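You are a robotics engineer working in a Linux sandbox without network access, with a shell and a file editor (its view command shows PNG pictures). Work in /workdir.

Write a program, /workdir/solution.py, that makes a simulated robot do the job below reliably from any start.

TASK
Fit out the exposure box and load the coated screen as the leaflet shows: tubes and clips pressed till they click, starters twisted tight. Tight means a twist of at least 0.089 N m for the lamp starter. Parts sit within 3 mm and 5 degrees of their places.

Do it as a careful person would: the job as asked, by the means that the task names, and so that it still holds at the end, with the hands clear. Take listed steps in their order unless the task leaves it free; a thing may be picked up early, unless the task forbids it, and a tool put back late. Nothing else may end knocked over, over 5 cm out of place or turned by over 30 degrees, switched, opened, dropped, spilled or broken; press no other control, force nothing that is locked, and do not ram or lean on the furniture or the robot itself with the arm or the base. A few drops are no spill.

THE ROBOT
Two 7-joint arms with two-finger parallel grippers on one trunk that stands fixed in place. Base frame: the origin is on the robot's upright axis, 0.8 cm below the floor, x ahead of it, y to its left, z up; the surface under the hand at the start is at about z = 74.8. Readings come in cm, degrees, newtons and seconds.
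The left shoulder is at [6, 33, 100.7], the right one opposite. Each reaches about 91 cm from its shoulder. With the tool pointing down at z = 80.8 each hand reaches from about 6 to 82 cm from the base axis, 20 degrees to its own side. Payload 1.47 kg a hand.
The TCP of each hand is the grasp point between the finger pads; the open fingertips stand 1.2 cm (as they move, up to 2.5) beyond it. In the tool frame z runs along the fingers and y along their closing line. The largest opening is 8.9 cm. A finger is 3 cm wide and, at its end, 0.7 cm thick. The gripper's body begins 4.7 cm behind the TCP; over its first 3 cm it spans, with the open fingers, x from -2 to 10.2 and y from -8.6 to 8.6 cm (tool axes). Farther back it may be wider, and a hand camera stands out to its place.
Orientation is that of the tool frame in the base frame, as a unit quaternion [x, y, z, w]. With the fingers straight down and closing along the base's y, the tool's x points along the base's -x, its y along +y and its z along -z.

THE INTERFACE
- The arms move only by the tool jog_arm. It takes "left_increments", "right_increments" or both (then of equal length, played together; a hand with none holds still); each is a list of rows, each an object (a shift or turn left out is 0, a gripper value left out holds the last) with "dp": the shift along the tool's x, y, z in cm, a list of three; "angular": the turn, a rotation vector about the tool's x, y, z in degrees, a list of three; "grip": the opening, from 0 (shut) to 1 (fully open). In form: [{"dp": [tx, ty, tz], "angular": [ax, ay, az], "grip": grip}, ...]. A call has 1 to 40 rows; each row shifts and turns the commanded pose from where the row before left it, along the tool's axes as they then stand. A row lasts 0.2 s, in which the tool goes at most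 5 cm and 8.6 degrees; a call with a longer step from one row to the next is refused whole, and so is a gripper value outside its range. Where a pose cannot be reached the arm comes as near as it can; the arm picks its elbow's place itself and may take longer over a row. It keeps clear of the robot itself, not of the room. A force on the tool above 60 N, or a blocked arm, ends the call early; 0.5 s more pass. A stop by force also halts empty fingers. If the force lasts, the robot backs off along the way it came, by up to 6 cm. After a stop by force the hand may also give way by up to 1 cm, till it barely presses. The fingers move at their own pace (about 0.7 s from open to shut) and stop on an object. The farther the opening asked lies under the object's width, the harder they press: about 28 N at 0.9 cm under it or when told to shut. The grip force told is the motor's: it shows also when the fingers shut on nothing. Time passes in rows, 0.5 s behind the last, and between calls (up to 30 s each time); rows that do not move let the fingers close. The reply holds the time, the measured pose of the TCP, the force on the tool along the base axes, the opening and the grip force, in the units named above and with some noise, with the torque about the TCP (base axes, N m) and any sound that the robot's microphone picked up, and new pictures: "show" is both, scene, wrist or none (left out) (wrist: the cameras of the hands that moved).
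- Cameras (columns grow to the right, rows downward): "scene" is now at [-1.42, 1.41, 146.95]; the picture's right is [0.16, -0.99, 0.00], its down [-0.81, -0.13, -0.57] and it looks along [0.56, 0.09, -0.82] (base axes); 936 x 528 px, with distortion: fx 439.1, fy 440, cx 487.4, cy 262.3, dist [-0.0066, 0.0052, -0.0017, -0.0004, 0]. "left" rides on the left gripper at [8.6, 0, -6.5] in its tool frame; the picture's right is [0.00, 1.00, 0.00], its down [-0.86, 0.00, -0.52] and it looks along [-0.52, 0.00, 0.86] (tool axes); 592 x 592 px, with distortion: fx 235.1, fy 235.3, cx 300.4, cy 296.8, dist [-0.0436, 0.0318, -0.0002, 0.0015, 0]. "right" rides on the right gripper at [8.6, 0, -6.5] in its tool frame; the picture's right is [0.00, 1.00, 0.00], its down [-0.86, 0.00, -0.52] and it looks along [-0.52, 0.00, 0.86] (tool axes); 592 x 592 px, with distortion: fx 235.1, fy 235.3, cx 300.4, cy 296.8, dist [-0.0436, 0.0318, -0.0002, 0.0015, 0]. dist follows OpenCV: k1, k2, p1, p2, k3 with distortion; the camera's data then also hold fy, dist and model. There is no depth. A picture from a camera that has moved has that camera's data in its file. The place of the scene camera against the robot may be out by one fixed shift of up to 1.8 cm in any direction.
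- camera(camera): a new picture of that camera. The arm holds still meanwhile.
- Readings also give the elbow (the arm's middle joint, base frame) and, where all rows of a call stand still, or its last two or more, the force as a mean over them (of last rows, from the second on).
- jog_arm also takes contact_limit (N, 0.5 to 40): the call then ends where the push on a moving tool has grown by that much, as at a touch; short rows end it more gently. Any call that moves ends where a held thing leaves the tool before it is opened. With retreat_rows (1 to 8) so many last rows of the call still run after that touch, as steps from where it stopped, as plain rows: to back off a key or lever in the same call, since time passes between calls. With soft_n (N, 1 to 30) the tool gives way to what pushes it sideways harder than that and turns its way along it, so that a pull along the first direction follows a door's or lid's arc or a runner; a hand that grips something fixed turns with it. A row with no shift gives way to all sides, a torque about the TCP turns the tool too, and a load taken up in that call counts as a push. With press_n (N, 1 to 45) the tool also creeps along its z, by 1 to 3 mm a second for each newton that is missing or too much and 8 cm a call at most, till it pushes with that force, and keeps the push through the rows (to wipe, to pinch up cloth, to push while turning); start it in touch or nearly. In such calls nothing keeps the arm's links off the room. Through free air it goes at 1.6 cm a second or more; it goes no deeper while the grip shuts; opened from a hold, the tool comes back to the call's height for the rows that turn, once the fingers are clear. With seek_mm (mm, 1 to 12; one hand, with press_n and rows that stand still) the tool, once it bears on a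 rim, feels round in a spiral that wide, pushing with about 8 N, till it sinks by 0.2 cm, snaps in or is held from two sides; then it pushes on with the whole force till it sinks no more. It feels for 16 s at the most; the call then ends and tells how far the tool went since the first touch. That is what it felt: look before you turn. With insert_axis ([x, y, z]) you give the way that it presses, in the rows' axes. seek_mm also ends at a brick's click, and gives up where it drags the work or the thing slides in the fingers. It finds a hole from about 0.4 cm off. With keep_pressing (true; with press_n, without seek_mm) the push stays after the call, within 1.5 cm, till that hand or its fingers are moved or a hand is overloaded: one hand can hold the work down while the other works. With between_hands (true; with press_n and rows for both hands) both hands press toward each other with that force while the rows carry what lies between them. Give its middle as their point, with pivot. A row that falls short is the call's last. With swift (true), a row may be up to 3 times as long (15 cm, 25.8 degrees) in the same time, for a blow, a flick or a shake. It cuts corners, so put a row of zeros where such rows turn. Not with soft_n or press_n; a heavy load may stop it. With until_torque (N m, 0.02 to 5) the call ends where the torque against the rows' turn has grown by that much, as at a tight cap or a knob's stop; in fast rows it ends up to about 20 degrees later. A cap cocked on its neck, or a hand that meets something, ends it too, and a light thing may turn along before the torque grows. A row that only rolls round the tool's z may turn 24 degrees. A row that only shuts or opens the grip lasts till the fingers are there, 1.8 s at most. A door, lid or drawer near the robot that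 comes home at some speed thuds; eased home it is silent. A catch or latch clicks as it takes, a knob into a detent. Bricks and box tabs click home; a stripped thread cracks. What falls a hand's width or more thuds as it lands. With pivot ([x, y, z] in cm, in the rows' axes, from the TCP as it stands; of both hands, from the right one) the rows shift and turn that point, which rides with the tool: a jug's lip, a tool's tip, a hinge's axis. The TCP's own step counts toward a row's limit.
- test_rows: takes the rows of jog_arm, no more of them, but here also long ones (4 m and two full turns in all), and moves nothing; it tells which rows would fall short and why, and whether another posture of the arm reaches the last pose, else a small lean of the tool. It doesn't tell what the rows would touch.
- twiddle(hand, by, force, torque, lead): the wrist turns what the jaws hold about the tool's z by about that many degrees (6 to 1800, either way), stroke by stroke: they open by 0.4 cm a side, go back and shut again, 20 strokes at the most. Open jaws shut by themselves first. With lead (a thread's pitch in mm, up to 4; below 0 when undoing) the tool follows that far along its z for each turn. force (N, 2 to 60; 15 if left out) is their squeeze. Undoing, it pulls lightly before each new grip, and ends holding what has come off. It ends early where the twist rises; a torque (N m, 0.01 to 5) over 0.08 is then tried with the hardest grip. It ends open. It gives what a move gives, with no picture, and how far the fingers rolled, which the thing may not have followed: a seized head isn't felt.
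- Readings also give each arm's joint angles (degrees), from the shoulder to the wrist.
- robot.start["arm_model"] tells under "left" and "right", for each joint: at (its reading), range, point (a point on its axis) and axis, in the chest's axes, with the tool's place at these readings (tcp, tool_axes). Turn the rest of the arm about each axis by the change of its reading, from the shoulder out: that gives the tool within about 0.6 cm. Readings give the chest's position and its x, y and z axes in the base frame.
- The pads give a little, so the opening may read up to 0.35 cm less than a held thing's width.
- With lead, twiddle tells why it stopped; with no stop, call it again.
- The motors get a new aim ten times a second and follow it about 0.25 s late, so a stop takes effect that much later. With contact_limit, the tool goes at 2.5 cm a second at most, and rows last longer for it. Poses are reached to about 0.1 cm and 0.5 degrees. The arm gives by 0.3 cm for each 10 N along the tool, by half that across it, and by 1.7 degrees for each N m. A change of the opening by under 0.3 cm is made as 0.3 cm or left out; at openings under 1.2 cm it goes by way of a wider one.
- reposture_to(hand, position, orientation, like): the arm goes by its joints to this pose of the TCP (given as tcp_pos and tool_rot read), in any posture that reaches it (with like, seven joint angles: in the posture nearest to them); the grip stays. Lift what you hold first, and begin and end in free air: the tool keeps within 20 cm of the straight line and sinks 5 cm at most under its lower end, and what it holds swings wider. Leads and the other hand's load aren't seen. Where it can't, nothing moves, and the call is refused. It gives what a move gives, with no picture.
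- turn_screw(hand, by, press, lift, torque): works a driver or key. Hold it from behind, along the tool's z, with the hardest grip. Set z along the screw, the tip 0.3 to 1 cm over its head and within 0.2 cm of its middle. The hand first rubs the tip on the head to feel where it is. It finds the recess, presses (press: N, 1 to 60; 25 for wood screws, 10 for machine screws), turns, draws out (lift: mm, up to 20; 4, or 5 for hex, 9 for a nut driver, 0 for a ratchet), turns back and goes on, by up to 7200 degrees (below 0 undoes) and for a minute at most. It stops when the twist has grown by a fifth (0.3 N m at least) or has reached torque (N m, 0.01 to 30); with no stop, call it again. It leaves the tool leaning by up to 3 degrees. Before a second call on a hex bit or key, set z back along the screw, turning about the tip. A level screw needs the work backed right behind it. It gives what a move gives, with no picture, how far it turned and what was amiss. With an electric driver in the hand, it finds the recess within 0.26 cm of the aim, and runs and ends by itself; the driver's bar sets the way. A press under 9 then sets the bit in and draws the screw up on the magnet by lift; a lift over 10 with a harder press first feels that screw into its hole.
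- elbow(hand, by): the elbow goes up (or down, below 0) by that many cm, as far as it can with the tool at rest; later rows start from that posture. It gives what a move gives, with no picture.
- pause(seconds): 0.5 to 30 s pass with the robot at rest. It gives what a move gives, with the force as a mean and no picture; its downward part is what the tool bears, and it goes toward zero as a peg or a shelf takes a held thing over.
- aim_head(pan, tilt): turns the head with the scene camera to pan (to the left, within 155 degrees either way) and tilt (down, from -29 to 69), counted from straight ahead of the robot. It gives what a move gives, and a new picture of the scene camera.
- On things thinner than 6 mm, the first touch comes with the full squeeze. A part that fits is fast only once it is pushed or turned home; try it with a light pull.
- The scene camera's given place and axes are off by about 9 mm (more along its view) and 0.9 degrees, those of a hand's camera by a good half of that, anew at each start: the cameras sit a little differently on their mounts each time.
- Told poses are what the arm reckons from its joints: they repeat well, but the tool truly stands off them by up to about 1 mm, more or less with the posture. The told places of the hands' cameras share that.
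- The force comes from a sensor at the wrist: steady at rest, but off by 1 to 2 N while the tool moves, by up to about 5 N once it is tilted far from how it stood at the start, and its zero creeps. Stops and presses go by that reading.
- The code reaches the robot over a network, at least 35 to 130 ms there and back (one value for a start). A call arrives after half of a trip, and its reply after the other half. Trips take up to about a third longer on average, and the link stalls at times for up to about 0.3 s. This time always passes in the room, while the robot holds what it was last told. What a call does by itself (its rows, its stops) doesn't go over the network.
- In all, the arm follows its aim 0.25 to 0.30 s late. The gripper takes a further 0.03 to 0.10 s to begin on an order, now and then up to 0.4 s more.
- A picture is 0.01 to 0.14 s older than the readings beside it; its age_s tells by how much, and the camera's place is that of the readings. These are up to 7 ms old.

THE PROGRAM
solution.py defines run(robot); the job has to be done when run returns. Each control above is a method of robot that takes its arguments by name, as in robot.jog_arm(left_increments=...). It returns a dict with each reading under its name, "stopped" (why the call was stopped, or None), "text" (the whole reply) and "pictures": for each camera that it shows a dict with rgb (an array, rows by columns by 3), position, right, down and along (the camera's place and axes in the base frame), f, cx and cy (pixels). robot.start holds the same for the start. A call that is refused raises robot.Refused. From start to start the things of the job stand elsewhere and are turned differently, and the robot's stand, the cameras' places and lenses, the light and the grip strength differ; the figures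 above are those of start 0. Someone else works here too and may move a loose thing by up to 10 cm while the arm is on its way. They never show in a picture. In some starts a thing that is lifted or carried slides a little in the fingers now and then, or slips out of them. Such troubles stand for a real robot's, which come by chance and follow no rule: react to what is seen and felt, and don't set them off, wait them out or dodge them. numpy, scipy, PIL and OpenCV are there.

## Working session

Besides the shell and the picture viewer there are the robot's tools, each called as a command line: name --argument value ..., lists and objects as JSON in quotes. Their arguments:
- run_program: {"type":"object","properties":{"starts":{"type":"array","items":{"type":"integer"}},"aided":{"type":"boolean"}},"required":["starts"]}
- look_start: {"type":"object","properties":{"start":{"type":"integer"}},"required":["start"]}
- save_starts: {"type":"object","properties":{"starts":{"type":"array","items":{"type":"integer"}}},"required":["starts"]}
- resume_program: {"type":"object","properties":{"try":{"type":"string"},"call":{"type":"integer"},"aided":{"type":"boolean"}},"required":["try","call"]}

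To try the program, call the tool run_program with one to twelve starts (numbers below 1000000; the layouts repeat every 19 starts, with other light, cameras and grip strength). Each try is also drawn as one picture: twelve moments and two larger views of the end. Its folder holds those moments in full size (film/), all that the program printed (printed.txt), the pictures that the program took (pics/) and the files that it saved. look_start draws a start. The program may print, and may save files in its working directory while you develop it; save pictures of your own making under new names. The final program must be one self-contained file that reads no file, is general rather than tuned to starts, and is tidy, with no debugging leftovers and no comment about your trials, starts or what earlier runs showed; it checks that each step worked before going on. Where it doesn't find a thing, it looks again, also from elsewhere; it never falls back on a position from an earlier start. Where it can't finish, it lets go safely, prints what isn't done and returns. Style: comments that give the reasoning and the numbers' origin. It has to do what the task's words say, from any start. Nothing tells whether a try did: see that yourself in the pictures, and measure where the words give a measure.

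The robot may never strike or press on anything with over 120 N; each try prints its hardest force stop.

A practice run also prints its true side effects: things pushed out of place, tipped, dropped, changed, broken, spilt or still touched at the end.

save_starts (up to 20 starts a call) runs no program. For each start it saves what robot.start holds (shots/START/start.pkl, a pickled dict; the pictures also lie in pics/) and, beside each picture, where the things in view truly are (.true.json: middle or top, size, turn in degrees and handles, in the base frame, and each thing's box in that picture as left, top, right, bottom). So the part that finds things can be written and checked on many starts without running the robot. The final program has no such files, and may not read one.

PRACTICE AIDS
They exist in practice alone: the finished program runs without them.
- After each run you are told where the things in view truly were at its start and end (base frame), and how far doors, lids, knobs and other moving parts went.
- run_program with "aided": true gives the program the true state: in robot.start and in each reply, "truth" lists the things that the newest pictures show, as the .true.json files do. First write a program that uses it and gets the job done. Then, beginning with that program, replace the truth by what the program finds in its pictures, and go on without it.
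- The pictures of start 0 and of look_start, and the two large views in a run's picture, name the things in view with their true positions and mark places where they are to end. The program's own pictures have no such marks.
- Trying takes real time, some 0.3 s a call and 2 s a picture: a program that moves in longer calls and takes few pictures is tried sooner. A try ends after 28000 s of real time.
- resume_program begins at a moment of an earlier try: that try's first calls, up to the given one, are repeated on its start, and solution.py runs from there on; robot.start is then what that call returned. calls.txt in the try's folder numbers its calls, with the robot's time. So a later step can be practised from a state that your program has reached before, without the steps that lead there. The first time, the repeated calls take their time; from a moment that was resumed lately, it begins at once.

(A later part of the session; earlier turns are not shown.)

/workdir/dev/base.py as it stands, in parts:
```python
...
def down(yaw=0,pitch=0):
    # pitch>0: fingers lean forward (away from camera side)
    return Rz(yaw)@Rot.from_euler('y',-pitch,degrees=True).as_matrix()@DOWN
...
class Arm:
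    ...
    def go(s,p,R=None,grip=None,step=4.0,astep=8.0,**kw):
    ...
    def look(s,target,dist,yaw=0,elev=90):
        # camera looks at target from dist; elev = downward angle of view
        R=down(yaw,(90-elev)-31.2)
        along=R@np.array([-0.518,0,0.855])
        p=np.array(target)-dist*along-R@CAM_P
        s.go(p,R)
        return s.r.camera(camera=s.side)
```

run_program --starts '[0]' --aided true

```text
start 0: the program ran to its end; ended at 19 s after 23 calls; force stops 0; side effects: none; picture: runs/002_start0/film.png
truly, at the start (base frame, cm): exposure box middle [46.5, 22.0, 78.7], turned -6.0 degrees; acrylic pane middle [35.3, 63.0, 77.0], turned -90.0 degrees; coated screen middle [67.6, 64.8, 76.5], turned 40.0 degrees; pressure pad middle [65.3, -19.4, 78.2], turned 102.0 degrees; steel weight middle [50.3, -0.9, 78.6], turned 90.0 degrees; steel weight middle [50.3, -8.9, 78.6], turned 90.0 degrees; lamp tube middle [28.7, -11.3, 76.7], turned -90.0 degrees; lamp tube middle [33.4, -11.3, 76.7], turned -90.0 degrees; lamp tube middle [38.1, -11.3, 76.7], turned -90.0 degrees; lamp starter middle [55.2, -17.6, 76.5], turned 155.0 degrees; lamp starter middle [44.1, -5.3, 77.2], turned 90.0 degrees; lamp starter middle [45.1, -9.1, 76.5], turned -77.0 degrees; pane clip middle [42.7, -15.7, 76.4], turned 90.0 degrees; pane clip middle [44.0, -22.9, 76.4], turned 90.0 degrees; pane clip middle [50.6, -16.6, 76.4], turned 90.0 degrees; pane clip middle [54.7, -31.6, 75.8], turned -8.0 degrees
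truly, at the end (base frame, cm): exposure box middle [46.5, 22.0, 78.7], turned -6.0 degrees; acrylic pane middle [35.3, 63.0, 77.0], turned -90.0 degrees; coated screen middle [67.6, 64.8, 76.5], turned 40.0 degrees; pressure pad middle [65.3, -19.4, 78.2], turned 102.0 degrees; steel weight middle [50.3, -0.9, 78.6], turned 90.0 degrees; steel weight middle [50.3, -8.9, 78.6], turned 90.0 degrees; lamp tube middle [28.7, -11.3, 76.7], turned -90.0 degrees; lamp tube middle [33.4, -11.3, 76.7], turned -90.0 degrees; lamp tube middle [38.1, -11.3, 76.7], turned -90.0 degrees; lamp starter middle [55.2, -17.6, 76.5], turned 155.0 degrees; lamp starter middle [44.1, -5.3, 77.2], turned 90.0 degrees; lamp starter middle [45.1, -9.1, 76.5], turned -77.0 degrees; pane clip middle [42.7, -15.7, 76.4], turned 90.0 degrees; pane clip middle [44.0, -22.9, 76.4], turned 90.0 degrees; pane clip middle [50.6, -16.6, 76.4], turned 90.0 degrees; pane clip middle [54.7, -31.6, 75.8], turned -8.0 degrees
right go [ 35. -40. 110.] -> [ 35.02 -39.96 109.98] ang err 0.00 None [70.2, -63.3, -40.8, 121.9, -38.5, 109.6, -146.1]
left go [ 54.77  14.   102.9 ] -> [ 54.78  14.06 102.88] ang err 0.22 None [33.6, -10.6, -8.9, 129.8, -28.3, 32.6, -135.2]
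taken
left go [ 68.45  22.   105.44] -> [ 68.47  22.09 105.37] ang err 0.41 None [26.4, 10.6, -16.5, 100.9, -3.1, 40.8, -167.3]
left go [66.35 22.   98.44] -> [66.37 22.01 98.5 ] ang err 0.36 None [26.6, 9.9, -15.9, 113.5, -5.4, 28.8, -164.4]
left go [64.55 22.   92.44] -> [64.46 22.02 92.46] ang err 0.30 None [26.8, 11.7, -16.0, 122.0, -7.9, 18.4, -161.1]
left go [ 68.45  14.   105.44] -> [ 68.38  14.11 105.37] ang err 0.14 None [33.6, 14.7, -16.3, 95.3, -7.1, 43.5, -157.1]
left go [66.35 14.   98.44] -> [66.33 13.98 98.38] ang err 0.20 None [34.2, 14.0, -16.0, 107.9, -10.5, 31.6, -152.7]
left go [64.55 14.   92.44] -> [64.49 14.04 92.45] ang err 0.23 None [34.8, 15.6, -16.4, 116.2, -13.9, 22.0, -148.2]
left go [ 68.45   6.   105.44] -> [ 68.42   6.03 105.42] ang err 0.16 None [38.8, 21.4, -15.1, 85.7, -9.1, 47.7, -149.4]
left go [66.35  6.   98.44] -> [66.3   6.03 98.4 ] ang err 0.23 None [40.1, 20.0, -15.1, 99.1, -12.8, 36.1, -144.2]
left go [64.55  6.   92.44] -> [64.57  6.02 92.49] ang err 0.23 None [41.2, 21.4, -15.6, 107.3, -16.5, 27.0, -139.1]
left go [ 30.  45. 115.] -> [ 29.99  45.04 114.99] ang err 0.34 None [52.5, -58.8, -34.2, 115.8, -31.6, 114.2, -161.1]
time_s: 19.0
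left_tcp_pos: [29.99, 45.04, 114.99]
left_tool_rot: [0.0, 1.0, -0.003, 0.0]
left_force: [0.3, 0.3, -0.1]
left_moment: [-0.03, 0.04, -0.01]
left_grip_width: 8.88
left_grip_force: 0.1
left_joint angles: [52.5, -58.8, -34.2, 115.8, -31.6, 114.2, -161.1]
left_elbow: [-5.5, 52.89, 119.6]
right_tcp_pos: [35.04, -39.95, 109.97]
right_tool_rot: [-0.002, 1.0, -0.001, 0.001]
right_force: [0.5, -0.3, 0.3]
right_moment: [0.05, 0.07, 0.0]
right_grip_width: 8.88
right_grip_force: 0.1
right_joint angles: [70.2, -63.3, -40.9, 121.9, -38.5, 109.6, -146.1]
right_elbow: [1.01, -57.11, 117.39]
left joints allow a turn about the tool's z of: [60.0, -360.0]
chest position: [-0.0, 0.02, 100.69]
chest axes: [[1.0, 0.0001, 0.0], [-0.0001, 1.0, -0.0001], [0.0, 0.0001, 1.0]]
head pan, tilt: [9.1, 55.6]
```

```bash
cd /workdir; ls runs/002_start0 runs/002_start0/pics runs/002_start0/film; cat runs/002_start0/calls.txt | cut -c1-200 | head
```

```text
runs/002_start0:
calls.txt
film
film.png
pics
printed.txt
solution.py

runs/002_start0/film:
00_0s.png
01_0s.png
02_6s.png
03_6s.png
04_11s.png
05_11s.png
06_19s.png
07_19s.png
08_19s.png
09_19s.png
10_19s.png
11_19s.png

runs/002_start0/pics:
000_left.json
000_left.png
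000_right.json
000_right.png
000_scene.json
000_scene.png
003_left.json
003_left.png
006_left.json
006_left.png
008_left.json
008_left.png
010_left.json
010_left.png
012_left.json
012_left.png
014_left.json
014_left.png
017_left.json
017_left.png
019_left.json
019_left.png
021_left.json
021_left.png
023_left.json
023_left.png
026_scene.json
026_scene.png
1 2.5 s jog_arm
2 4.1 s jog_arm
3 4.2 s camera
4 5.9 s jog_arm
5 5.9 s camera
6 6.9 s jog_arm
7 6.9 s camera
8 7.9 s jog_arm
9 7.9 s camera
10 9.3 s jog_arm
```

View /workdir/runs/002_start0/film.png

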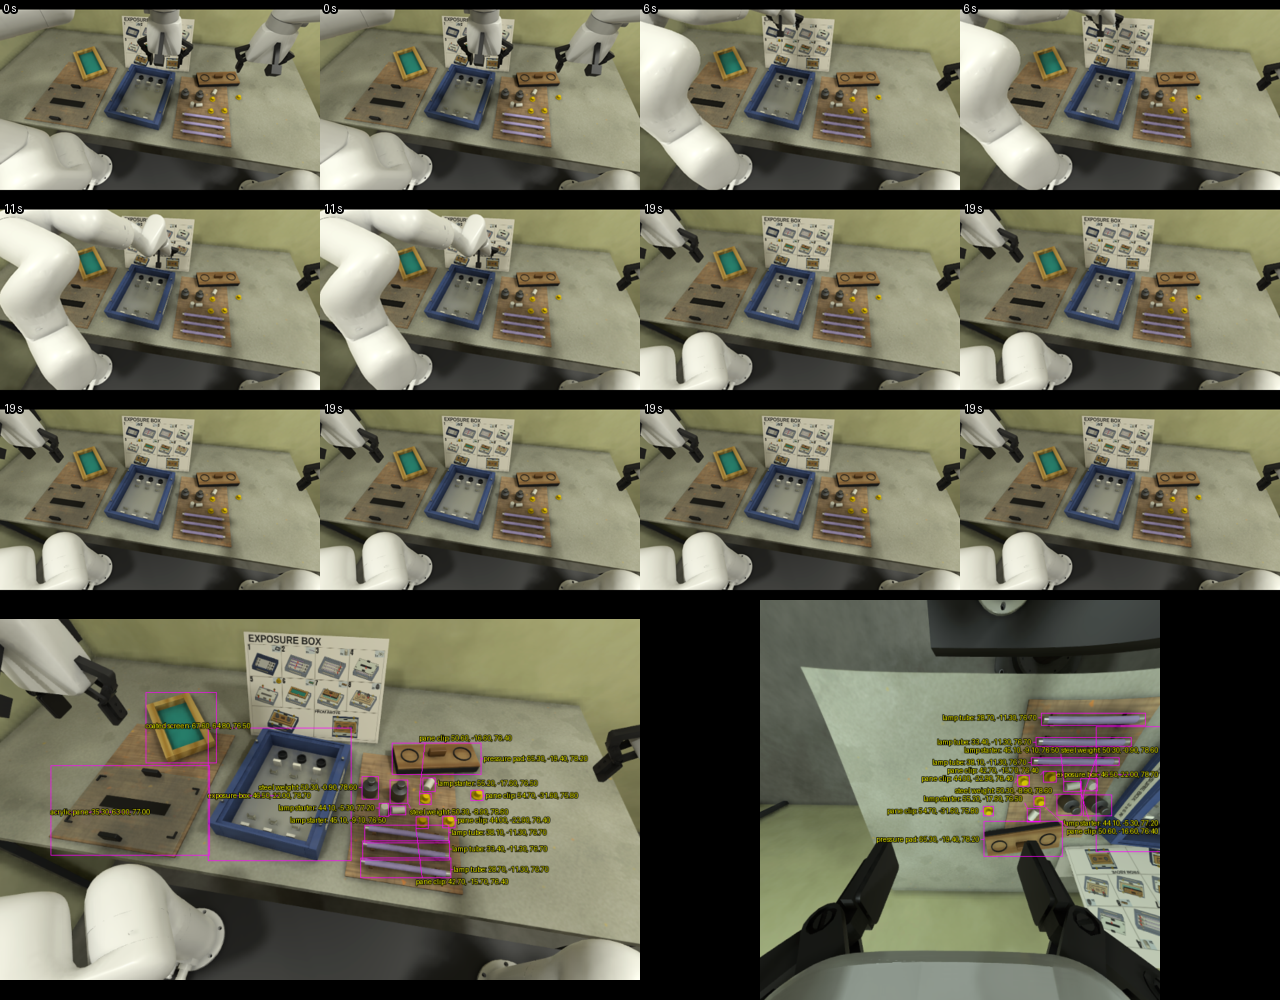

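```bash
cd /workdir; python3 -c "
import cv2, numpy as np
ims=[cv2.imread(f'runs/002_start0/pics/{i:03d}_left.png')[::-1,::-1] for i in (3,6,8,10,12,14,17,19,21,23)]
cv2.imwrite('tmp/a.png',np.vstack([np.hstack(ims[1+k::3]) for k in range(3)]))
"
```

```text
(no output)
```

View /workdir/tmp/a.png

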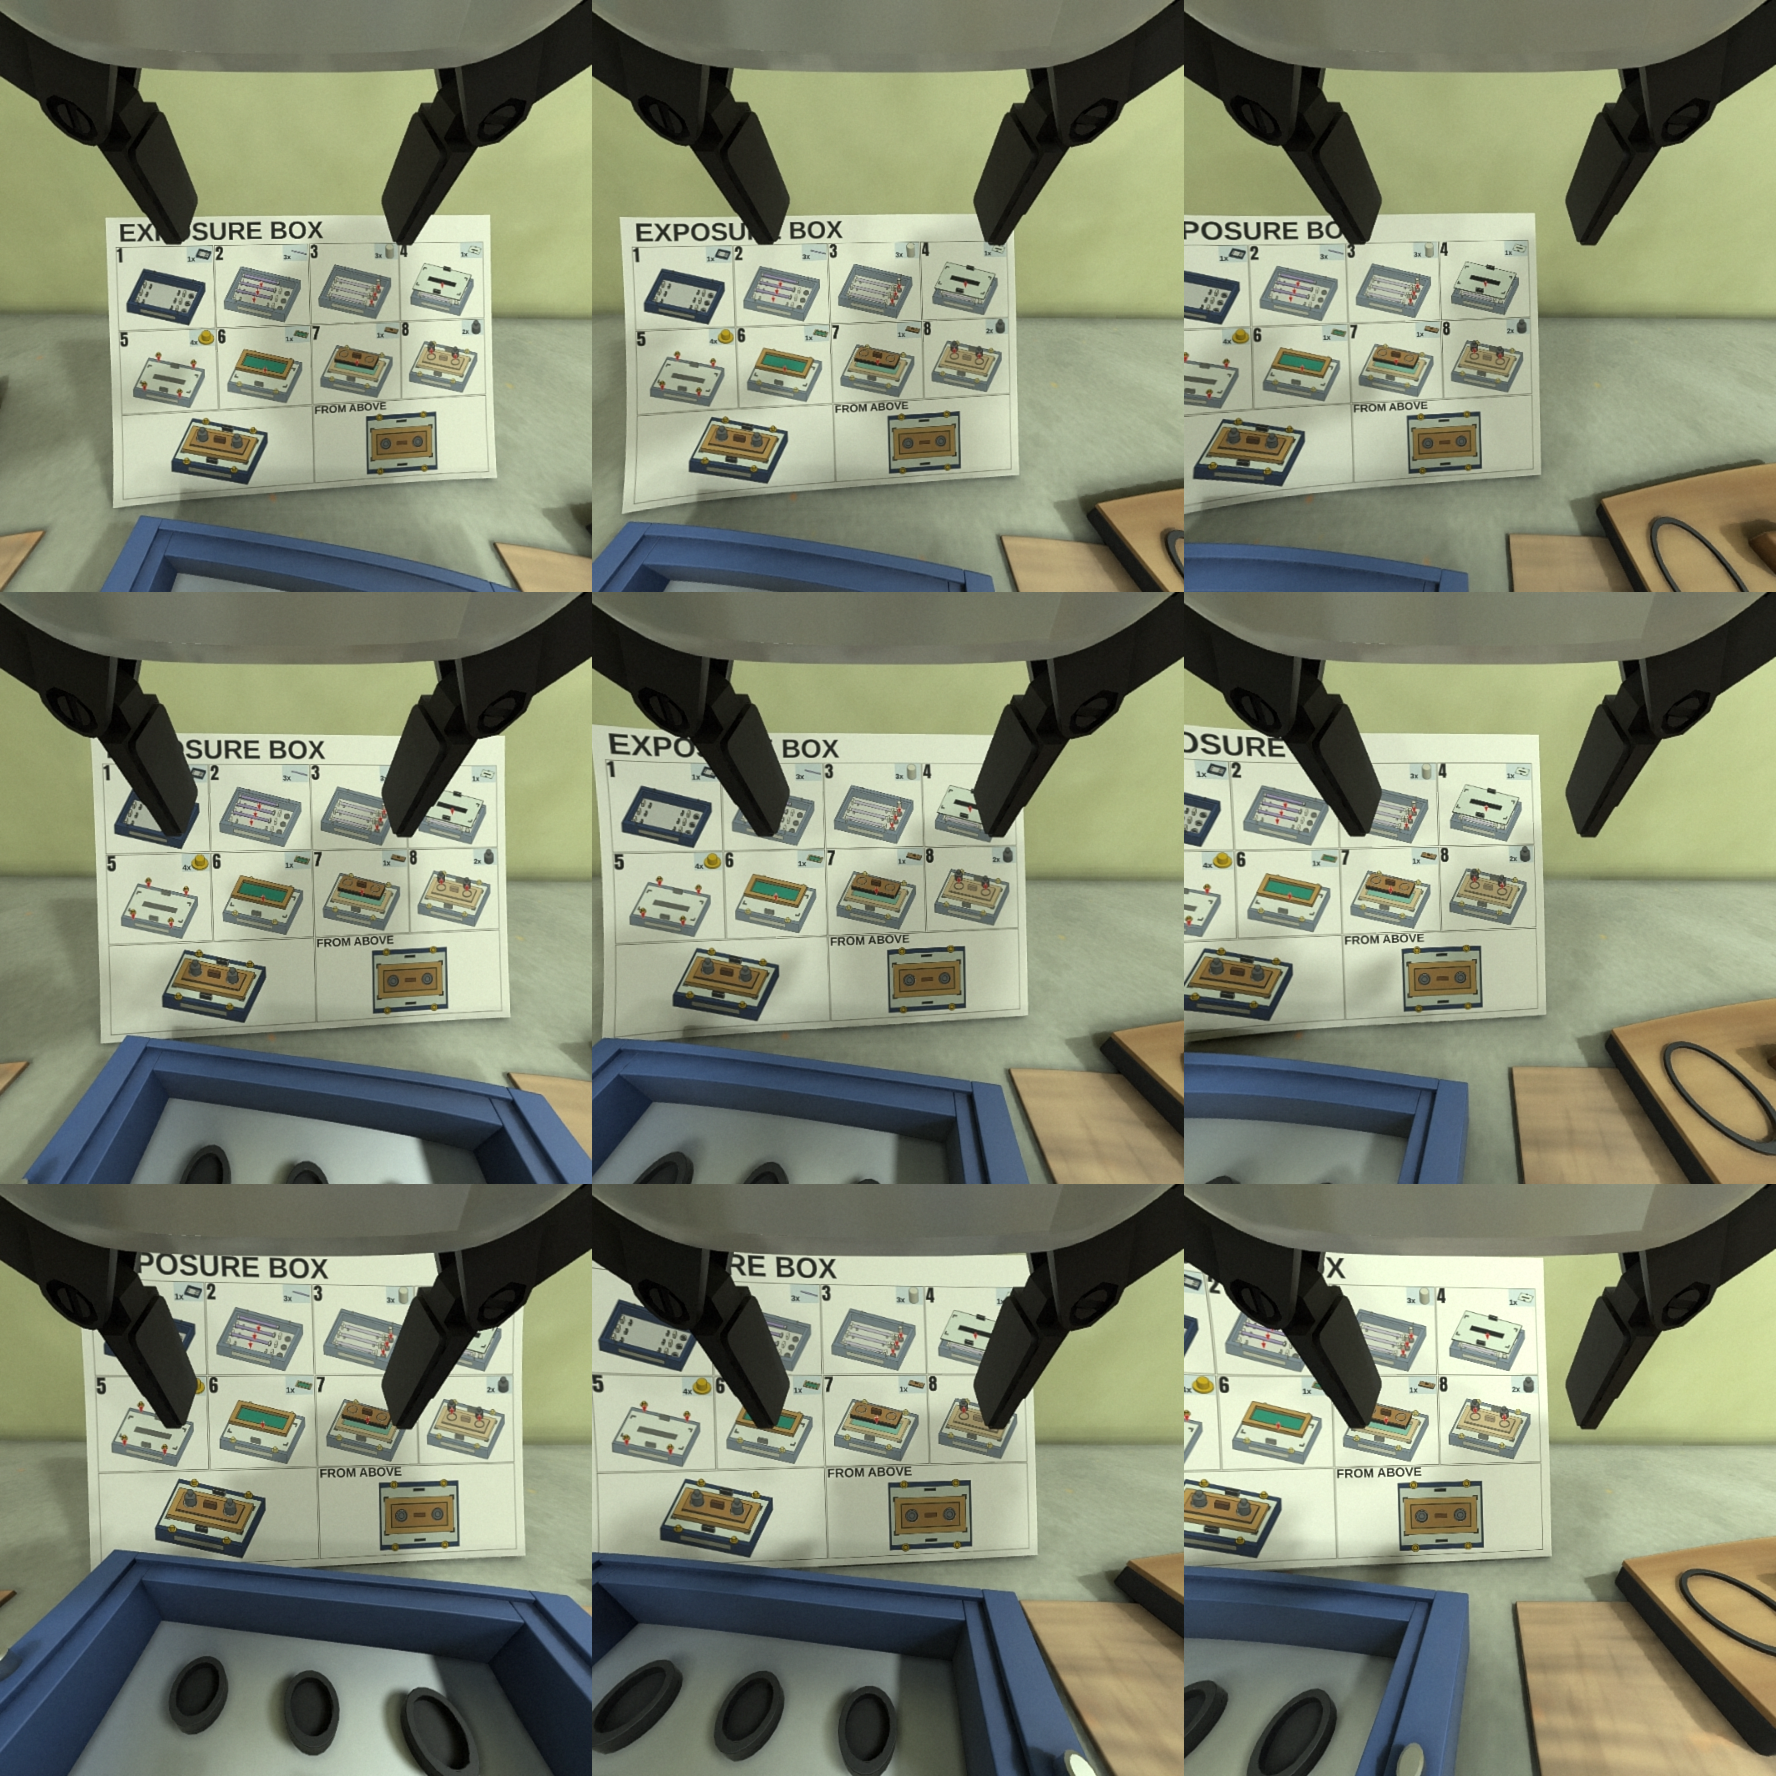

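```bash
cd /workdir; cat > dev/tools.py <<'EOF'
import json, numpy as np, cv2
class Cam:
    def __init__(s,d,rgb):
        s.p=np.array(d['position'],float); s.R=np.array([d['right'],d['down'],d['along']],float)
        s.K=np.array([[d['f'],0,d['cx']],[0,d.get('fy',d['f']),d['cy']],[0,0,1]]); s.dist=np.array(d.get('dist',[0]*5),float); s.bgr=rgb
    def proj(s,P):
        P=np.asarray(P,float); q=(P-s.p)@s.R.T; x=q[...,0]/q[...,2]; y=q[...,1]/q[...,2]; r2=x*x+y*y
        k1,k2,p1,p2,k3=s.dist; k=1+k1*r2+k2*r2*r2+k3*r2**3
        return np.stack([s.K[0,0]*(x*k+2*p1*x*y+p2*(r2+2*x*x))+s.K[0,2], s.K[1,1]*(y*k+p1*(r2+2*y*y)+2*p2*x*y)+s.K[1,2]],-1)
    def ray(s,uv):
        uv=np.asarray(uv,float); n=cv2.undistortPointsIter(uv.reshape(-1,1,2),s.K,s.dist,None,None,(3,30,1e-9)).reshape(-1,2)
        d=np.c_[n,np.ones(len(n))]@s.R; d/=np.linalg.norm(d,axis=1)[:,None]; return d.reshape(uv.shape[:-1]+(3,))
    def at(s,uv,z):
        d=s.ray(uv); return s.p+d*((z-s.p[2])/d[...,2])[...,None]
    def ortho(s,o,ex,ey,w,h,res):
        # image with columns along ex, rows along ey, centred on o
        a=(np.arange(int(w/res))+0.5)*res-w/2; b=(np.arange(int(h/res))+0.5)*res-h/2
        P=np.asarray(o,float)+a[None,:,None]*np.asarray(ex)+b[:,None,None]*np.asarray(ey)
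        m=s.proj(P).astype(np.float32)
        return cv2.remap(s.bgr,m[...,0],m[...,1],cv2.INTER_CUBIC)
def load(path):
    return Cam(json.load(open(path+'.json')),cv2.imread(path+'.png'))
def tri(cams,uvs):
    A=np.zeros((3,3)); b=np.zeros(3)
    for c,uv in zip(cams,uvs):
        d=c.ray(uv); M=np.eye(3)-np.outer(d,d); A+=M; b+=M@c.p
    P=np.linalg.solve(A,b); return P,[float(np.round(np.linalg.norm(c.proj(P)-uv),1)) for c,uv in zip(cams,uvs)]
def grid(ims,n):
    h=max(i.shape[0] for i in ims); w=max(i.shape[1] for i in ims)
    ims=[cv2.copyMakeBorder(i,0,h-i.shape[0],0,w-i.shape[1],0) for i in ims]
    while len(ims)%n: ims.append(np.zeros_like(ims[0]))
    return np.vstack([np.hstack(ims[i:i+n]) for i in range(0,len(ims),n)])
EOF
python3 -c "
import sys; sys.path.insert(0,'dev')
from tools import *
c=[load(f'runs/002_start0/pics/{i:03d}_left') for i in (6,12,19)]
f=lambda u,v:(591-u,591-v)
print(tri(c,[f(490,215),f(1011-592,214),f(1535-1184,213)]))
print(tri(c,[f(497,477),f(1019-592,475),f(1541-1184,474)]))
print(tri(c[:2],[f(106,217),f(620-592,217)]))
print(tri(c[:2],[f(114,507),f(622-592,513)]))
"
```

```text
(array([ 85.15484582,  -0.69746311, 101.63302926]), [1.0, 1.3, 1.1])
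(array([70.42469538, -1.68391052, 75.50987946]), [0.8, 0.4, 1.0])
(array([ 82.90611661,  41.43264798, 101.60922698]), [0.1, 0.1])
(array([67.81547253, 40.25558015, 75.58249951]), [0.8, 1.0])
```

```bash
cd /workdir; cat dev/base.py > solution.py; cat >> solution.py <<'EOF'
def run(robot):
    L=Arm(robot,'left'); Rr=Arm(robot,'right')
    Rr.go([35,-45,110])
    A=np.array([67.8,40.26,75.55]); B=np.array([70.42,-1.68,75.5]); U=np.array([14.9,1.08,26.1])
    L.look([73,14,95],32,0,30)
    for v,us in ((0.84,(0.14,0.38,0.62,0.86)),(0.58,(0.86,0.62,0.38,0.14)),(0.33,(0.27,0.73))):
        for u in us:
            L.look(A+(B-A)*u+U*v,14,3,30)
    L.go([45,20,105],down(0))
    # box
    for t,d,yaw,el in (([46.5,22,76],30,0,90),([55,21,76],20,0,90),([38,23,76],20,0,90),([54,21,77],19,0,60),([36,23,77],19,0,70),([54,21,77],19,-80,60),([38,23,77],19,-80,60),([46,9,82],16,-90,60),([55,8,82],15,-90,45)):
        L.look(t,d,yaw,el)
    L.go([40,40,105],down(0))
    for t,d,yaw,el in (([35.3,63,76],28,0,90),([46,63,77],17,0,60),([46,63,77],17,-60,50),([60,62,76],24,0,65),([55,58,76],16,0,45)):
        L.look(t,d,yaw,el)
    L.go([30,50,110],down(0))
    for t,d,yaw,el in (([45,-12,76],30,0,90),([33,-11,76],17,0,90),([33,-3,76],14,0,50),([33,-19,76],14,60,50),([45,-8,76],15,0,60),([45,-8,76],15,70,45),([44,-20,76],14,0,45),([55,-17.6,76],15,-25,45),([50,-5,78],17,0,45),([65,-19,78],22,0,70),([63,-25,78],16,50,45)):
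        Rr.go([Rr.p[0],Rr.p[1],max(Rr.p[2],92)])
        Rr.look(t,d,yaw,el)
EOF
```

```text
(no output)
```

run_program --starts '[0]' --aided true

```text
start 0: the program ran to its end; ended at 95 s after 87 calls; force stops 0; side effects: none; picture: runs/003_start0/film.png
truly, at the start (base frame, cm): exposure box middle [46.5, 22.0, 78.7], turned -6.0 degrees; acrylic pane middle [35.3, 63.0, 77.0], turned -90.0 degrees; coated screen middle [67.6, 64.8, 76.5], turned 40.0 degrees; pressure pad middle [65.3, -19.4, 78.2], turned 102.0 degrees; steel weight middle [50.3, -0.9, 78.6], turned 90.0 degrees; steel weight middle [50.3, -8.9, 78.6], turned 90.0 degrees; lamp tube middle [28.7, -11.3, 76.7], turned -90.0 degrees; lamp tube middle [33.4, -11.3, 76.7], turned -90.0 degrees; lamp tube middle [38.1, -11.3, 76.7], turned -90.0 degrees; lamp starter middle [55.2, -17.6, 76.5], turned 155.0 degrees; lamp starter middle [44.1, -5.3, 77.2], turned 90.0 degrees; lamp starter middle [45.1, -9.1, 76.5], turned -77.0 degrees; pane clip middle [42.7, -15.7, 76.4], turned 90.0 degrees; pane clip middle [44.0, -22.9, 76.4], turned 90.0 degrees; pane clip middle [50.6, -16.6, 76.4], turned 90.0 degrees; pane clip middle [54.7, -31.6, 75.8], turned -8.0 degrees
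truly, at the end (base frame, cm): exposure box middle [46.5, 22.0, 78.7], turned -6.0 degrees; acrylic pane middle [35.3, 63.0, 77.0], turned -90.0 degrees; coated screen middle [67.6, 64.8, 76.5], turned 40.0 degrees; pressure pad middle [65.3, -19.4, 78.2], turned 102.0 degrees; steel weight middle [50.3, -0.9, 78.6], turned 90.0 degrees; steel weight middle [50.3, -8.7, 78.6], turned 91.0 degrees; lamp tube middle [28.7, -11.3, 76.7], turned -90.0 degrees; lamp tube middle [33.4, -11.3, 76.7], turned -90.0 degrees; lamp tube middle [38.3, -7.5, 76.6], turned -90.0 degrees; lamp starter middle [55.3, -17.4, 76.5], turned 67.0 degrees; lamp starter middle [44.1, -5.3, 77.2], turned 90.0 degrees; lamp starter middle [45.3, -9.0, 76.5], turned 11.0 degrees; pane clip middle [42.7, -15.7, 76.4], turned 90.0 degrees; pane clip middle [44.0, -22.9, 76.4], turned 90.0 degrees; pane clip middle [50.6, -16.6, 76.4], turned 90.0 degrees; pane clip middle [54.7, -31.6, 75.8], turned -8.0 degrees
9.9, -106.9, 80.8, -24.6, 104.9, -131.9]
right go [ 48.98 -12.    95.98] -> [ 48.93 -12.    95.95] ang err 0.33 None [153.9, -49.8, -106.7, 81.1, -24.7, 104.6, -131.9]
right go [ 36.99 -11.    82.98] -> [ 36.92 -11.04  82.97] ang err 0.33 None [139.9, -48.7, -103.7, 119.8, -27.5, 76.8, -124.9]
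right go [ 36.99 -11.    92.  ] -> [ 36.89 -10.97  92.06] ang err 0.37 None [134.0, -43.3, -92.5, 114.8, -20.2, 87.4, -125.0]
right go [33.5  -3.   81.61] -> [33.45 -3.   81.59] ang err 0.27 None [142.3, -20.1, -94.4, 143.5, -46.2, 37.9, -95.3]
right go [33.5 -3.  92. ] -> [33.45 -2.97 92.08] ang err 0.30 None [119.4, -29.7, -63.6, 137.6, -40.8, 58.4, -99.2]
right go [ 33.25 -18.57  81.61] -> [ 33.27 -18.62  81.59] ang err 0.21 None [92.5, -60.3, -77.9, 160.7, -70.5, 57.3, -167.3]
right go [ 33.25 -18.57  92.  ] -> [ 33.15 -18.55  91.97] ang err 0.12 None [89.2, -66.3, -56.1, 154.5, -51.4, 73.0, -171.8]
right go [45.96 -8.   82.31] -> [45.96 -7.94 82.42] ang err 0.13 None [144.7, -37.3, -107.9, 123.1, -44.3, 54.3, -116.9]
right go [45.96 -8.   92.  ] -> [45.88 -8.04 92.  ] ang err 0.20 None [133.5, -32.4, -91.8, 118.5, -35.1, 65.7, -122.0]
right go [44.76 -8.66 82.34] -> [44.84 -8.71 82.57] ang err 0.68 None [124.8, -58.8, -93.2, 134.5, -70.4, 52.6, -175.1]
right go [44.76 -8.66 92.  ] -> [44.68 -8.68 91.99] ang err 0.41 None [122.9, -68.1, -75.7, 129.6, -65.5, 72.6, -175.0]
right go [ 44.   -20.    81.63] -> [ 44.01 -20.02  81.59] ang err 0.25 None [106.3, -57.8, -86.3, 146.5, -82.9, 61.2, -104.2]
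right go [ 44. -20.  92.] -> [ 43.9  -20.07  92.01] ang err 0.27 None [100.0, -58.8, -66.8, 142.1, -66.5, 72.6, -112.0]
right go [ 54.36 -17.3   82.34] -> [ 54.29 -17.31  82.35] ang err 0.38 None [130.6, -52.4, -99.4, 122.3, -75.6, 64.6, -85.4]
right go [ 54.36 -17.3   92.  ] -> [ 54.23 -17.41  92.06] ang err 0.23 None [124.1, -47.1, -86.3, 118.7, -64.3, 72.3, -92.3]
right go [47.88 -5.   85.75] -> [47.86 -5.03 85.77] ang err 0.29 None [140.8, -51.4, -93.1, 123.7, -72.1, 65.1, -97.2]
right go [47.88 -5.   92.  ] -> [47.85 -5.   91.98] ang err 0.29 None [137.5, -49.3, -84.5, 120.5, -65.4, 71.2, -101.2]
right go [ 64.65 -19.    90.62] -> [ 64.57 -18.86  90.63] ang err 0.35 None [155.0, -63.9, -103.0, 66.5, -53.8, 98.1, -141.2]
right go [ 64.65 -19.    92.  ] -> [ 64.6  -19.06  92.  ] ang err 0.17 None [155.5, -63.0, -102.6, 65.0, -53.4, 99.6, -141.5]
right go [ 62.09 -26.08  85.05] -> [ 62.34 -25.3   85.85] ang err 6.34 None [123.2, -89.6, -79.0, 105.1, -86.3, 89.3, -175.6]
```

```bash
cd /workdir; ls runs/003_start0/pics | grep png | tr '\n' ' '; python3 -c "
import sys,glob; sys.path.insert(0,'dev')
from tools import *
fs=sorted(glob.glob('runs/003_start0/pics/*left.png'))[1:]
ims=[cv2.resize(cv2.imread(f)[::-1,::-1][190:420,180:410],None,fx=2.2,fy=2.2,interpolation=cv2.INTER_CUBIC) for f in fs[1:11]]
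cv2.imwrite('tmp/a.png',grid(ims[:4]+ims[7:3:-1]+ims[8:],4))
"
```

```text
000_left.png 000_right.png 000_scene.png 003_left.png 006_left.png 008_left.png 010_left.png 013_left.png 015_left.png 017_left.png 020_left.png 022_left.png 024_left.png 026_left.png 030_left.png 032_left.png 035_left.png 037_left.png 039_left.png 042_left.png 044_left.png 046_left.png 049_left.png 053_left.png 055_left.png 057_left.png 060_left.png 062_left.png 067_right.png 070_right.png 074_right.png 078_right.png 081_right.png 085_right.png 088_right.png 092_right.png 095_right.png 099_right.png 102_right.png 
```

View /workdir/tmp/a.png

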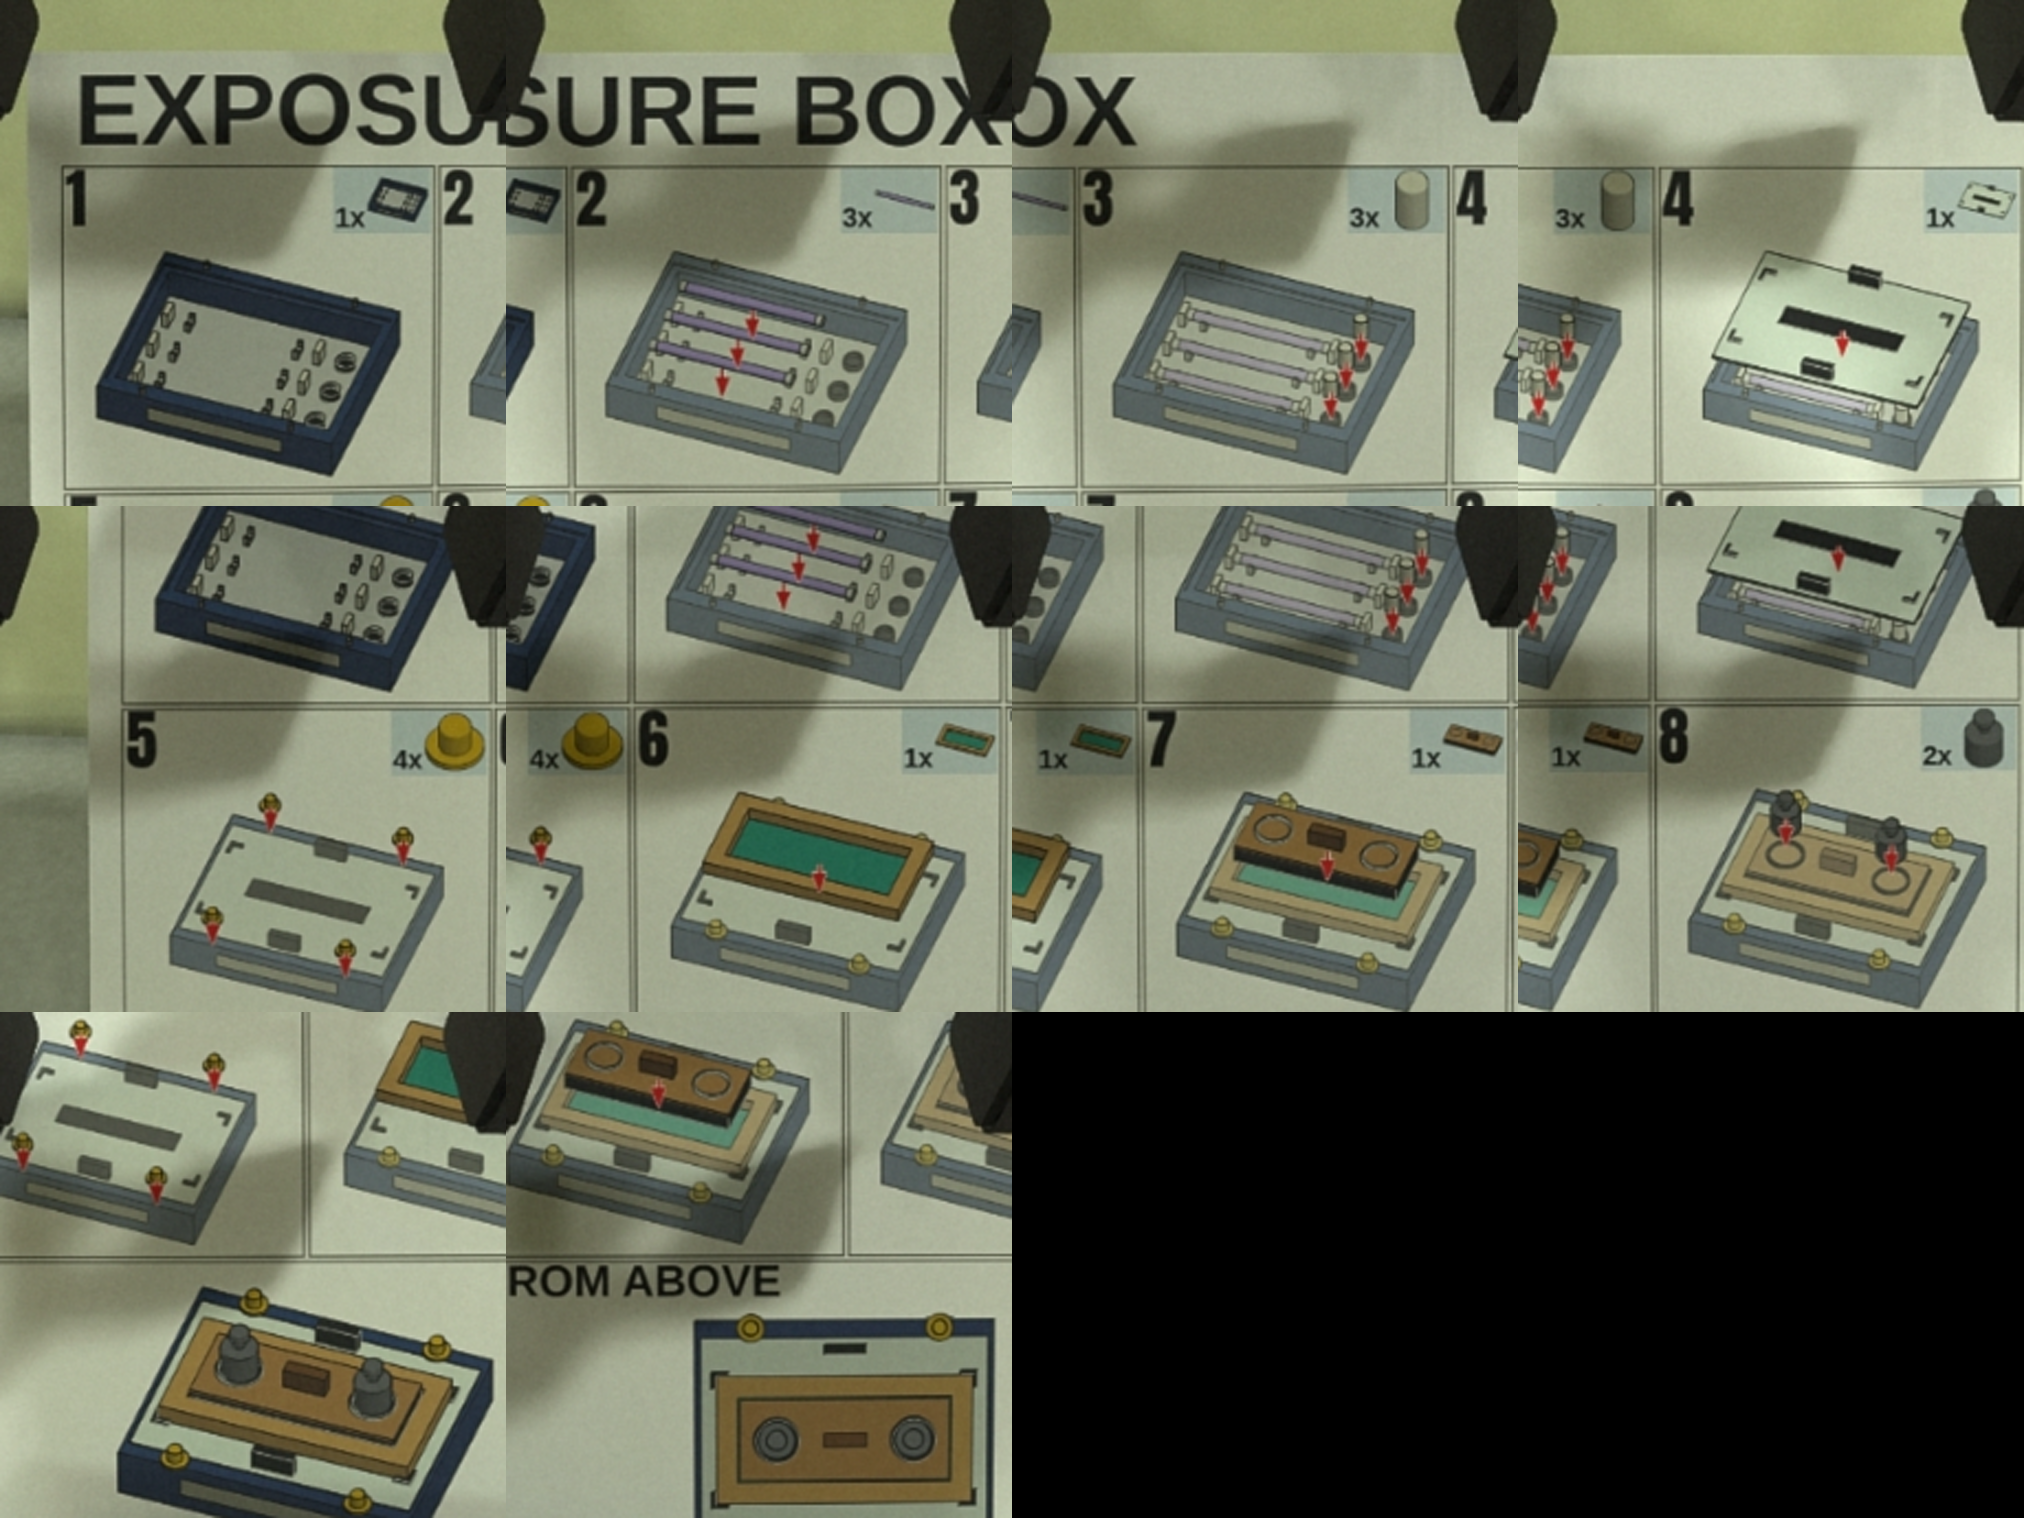

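```bash
cd /workdir; python3 -c "
import sys,glob; sys.path.insert(0,'dev')
from tools import *
fs=sorted(glob.glob('runs/003_start0/pics/*left.png'))[1:]
ims=[cv2.imread(f)[::-1,::-1] for f in fs[11:20]]
cv2.imwrite('tmp/a.png',grid(ims,3))
fs=fs[20:]+sorted(glob.glob('runs/003_start0/pics/*right.png'))[1:]
ims=[cv2.imread(f)[::-1,::-1][130:] for f in fs]
cv2.imwrite('tmp/b.png',grid(ims,4))
"
```

```text
(no output)
```

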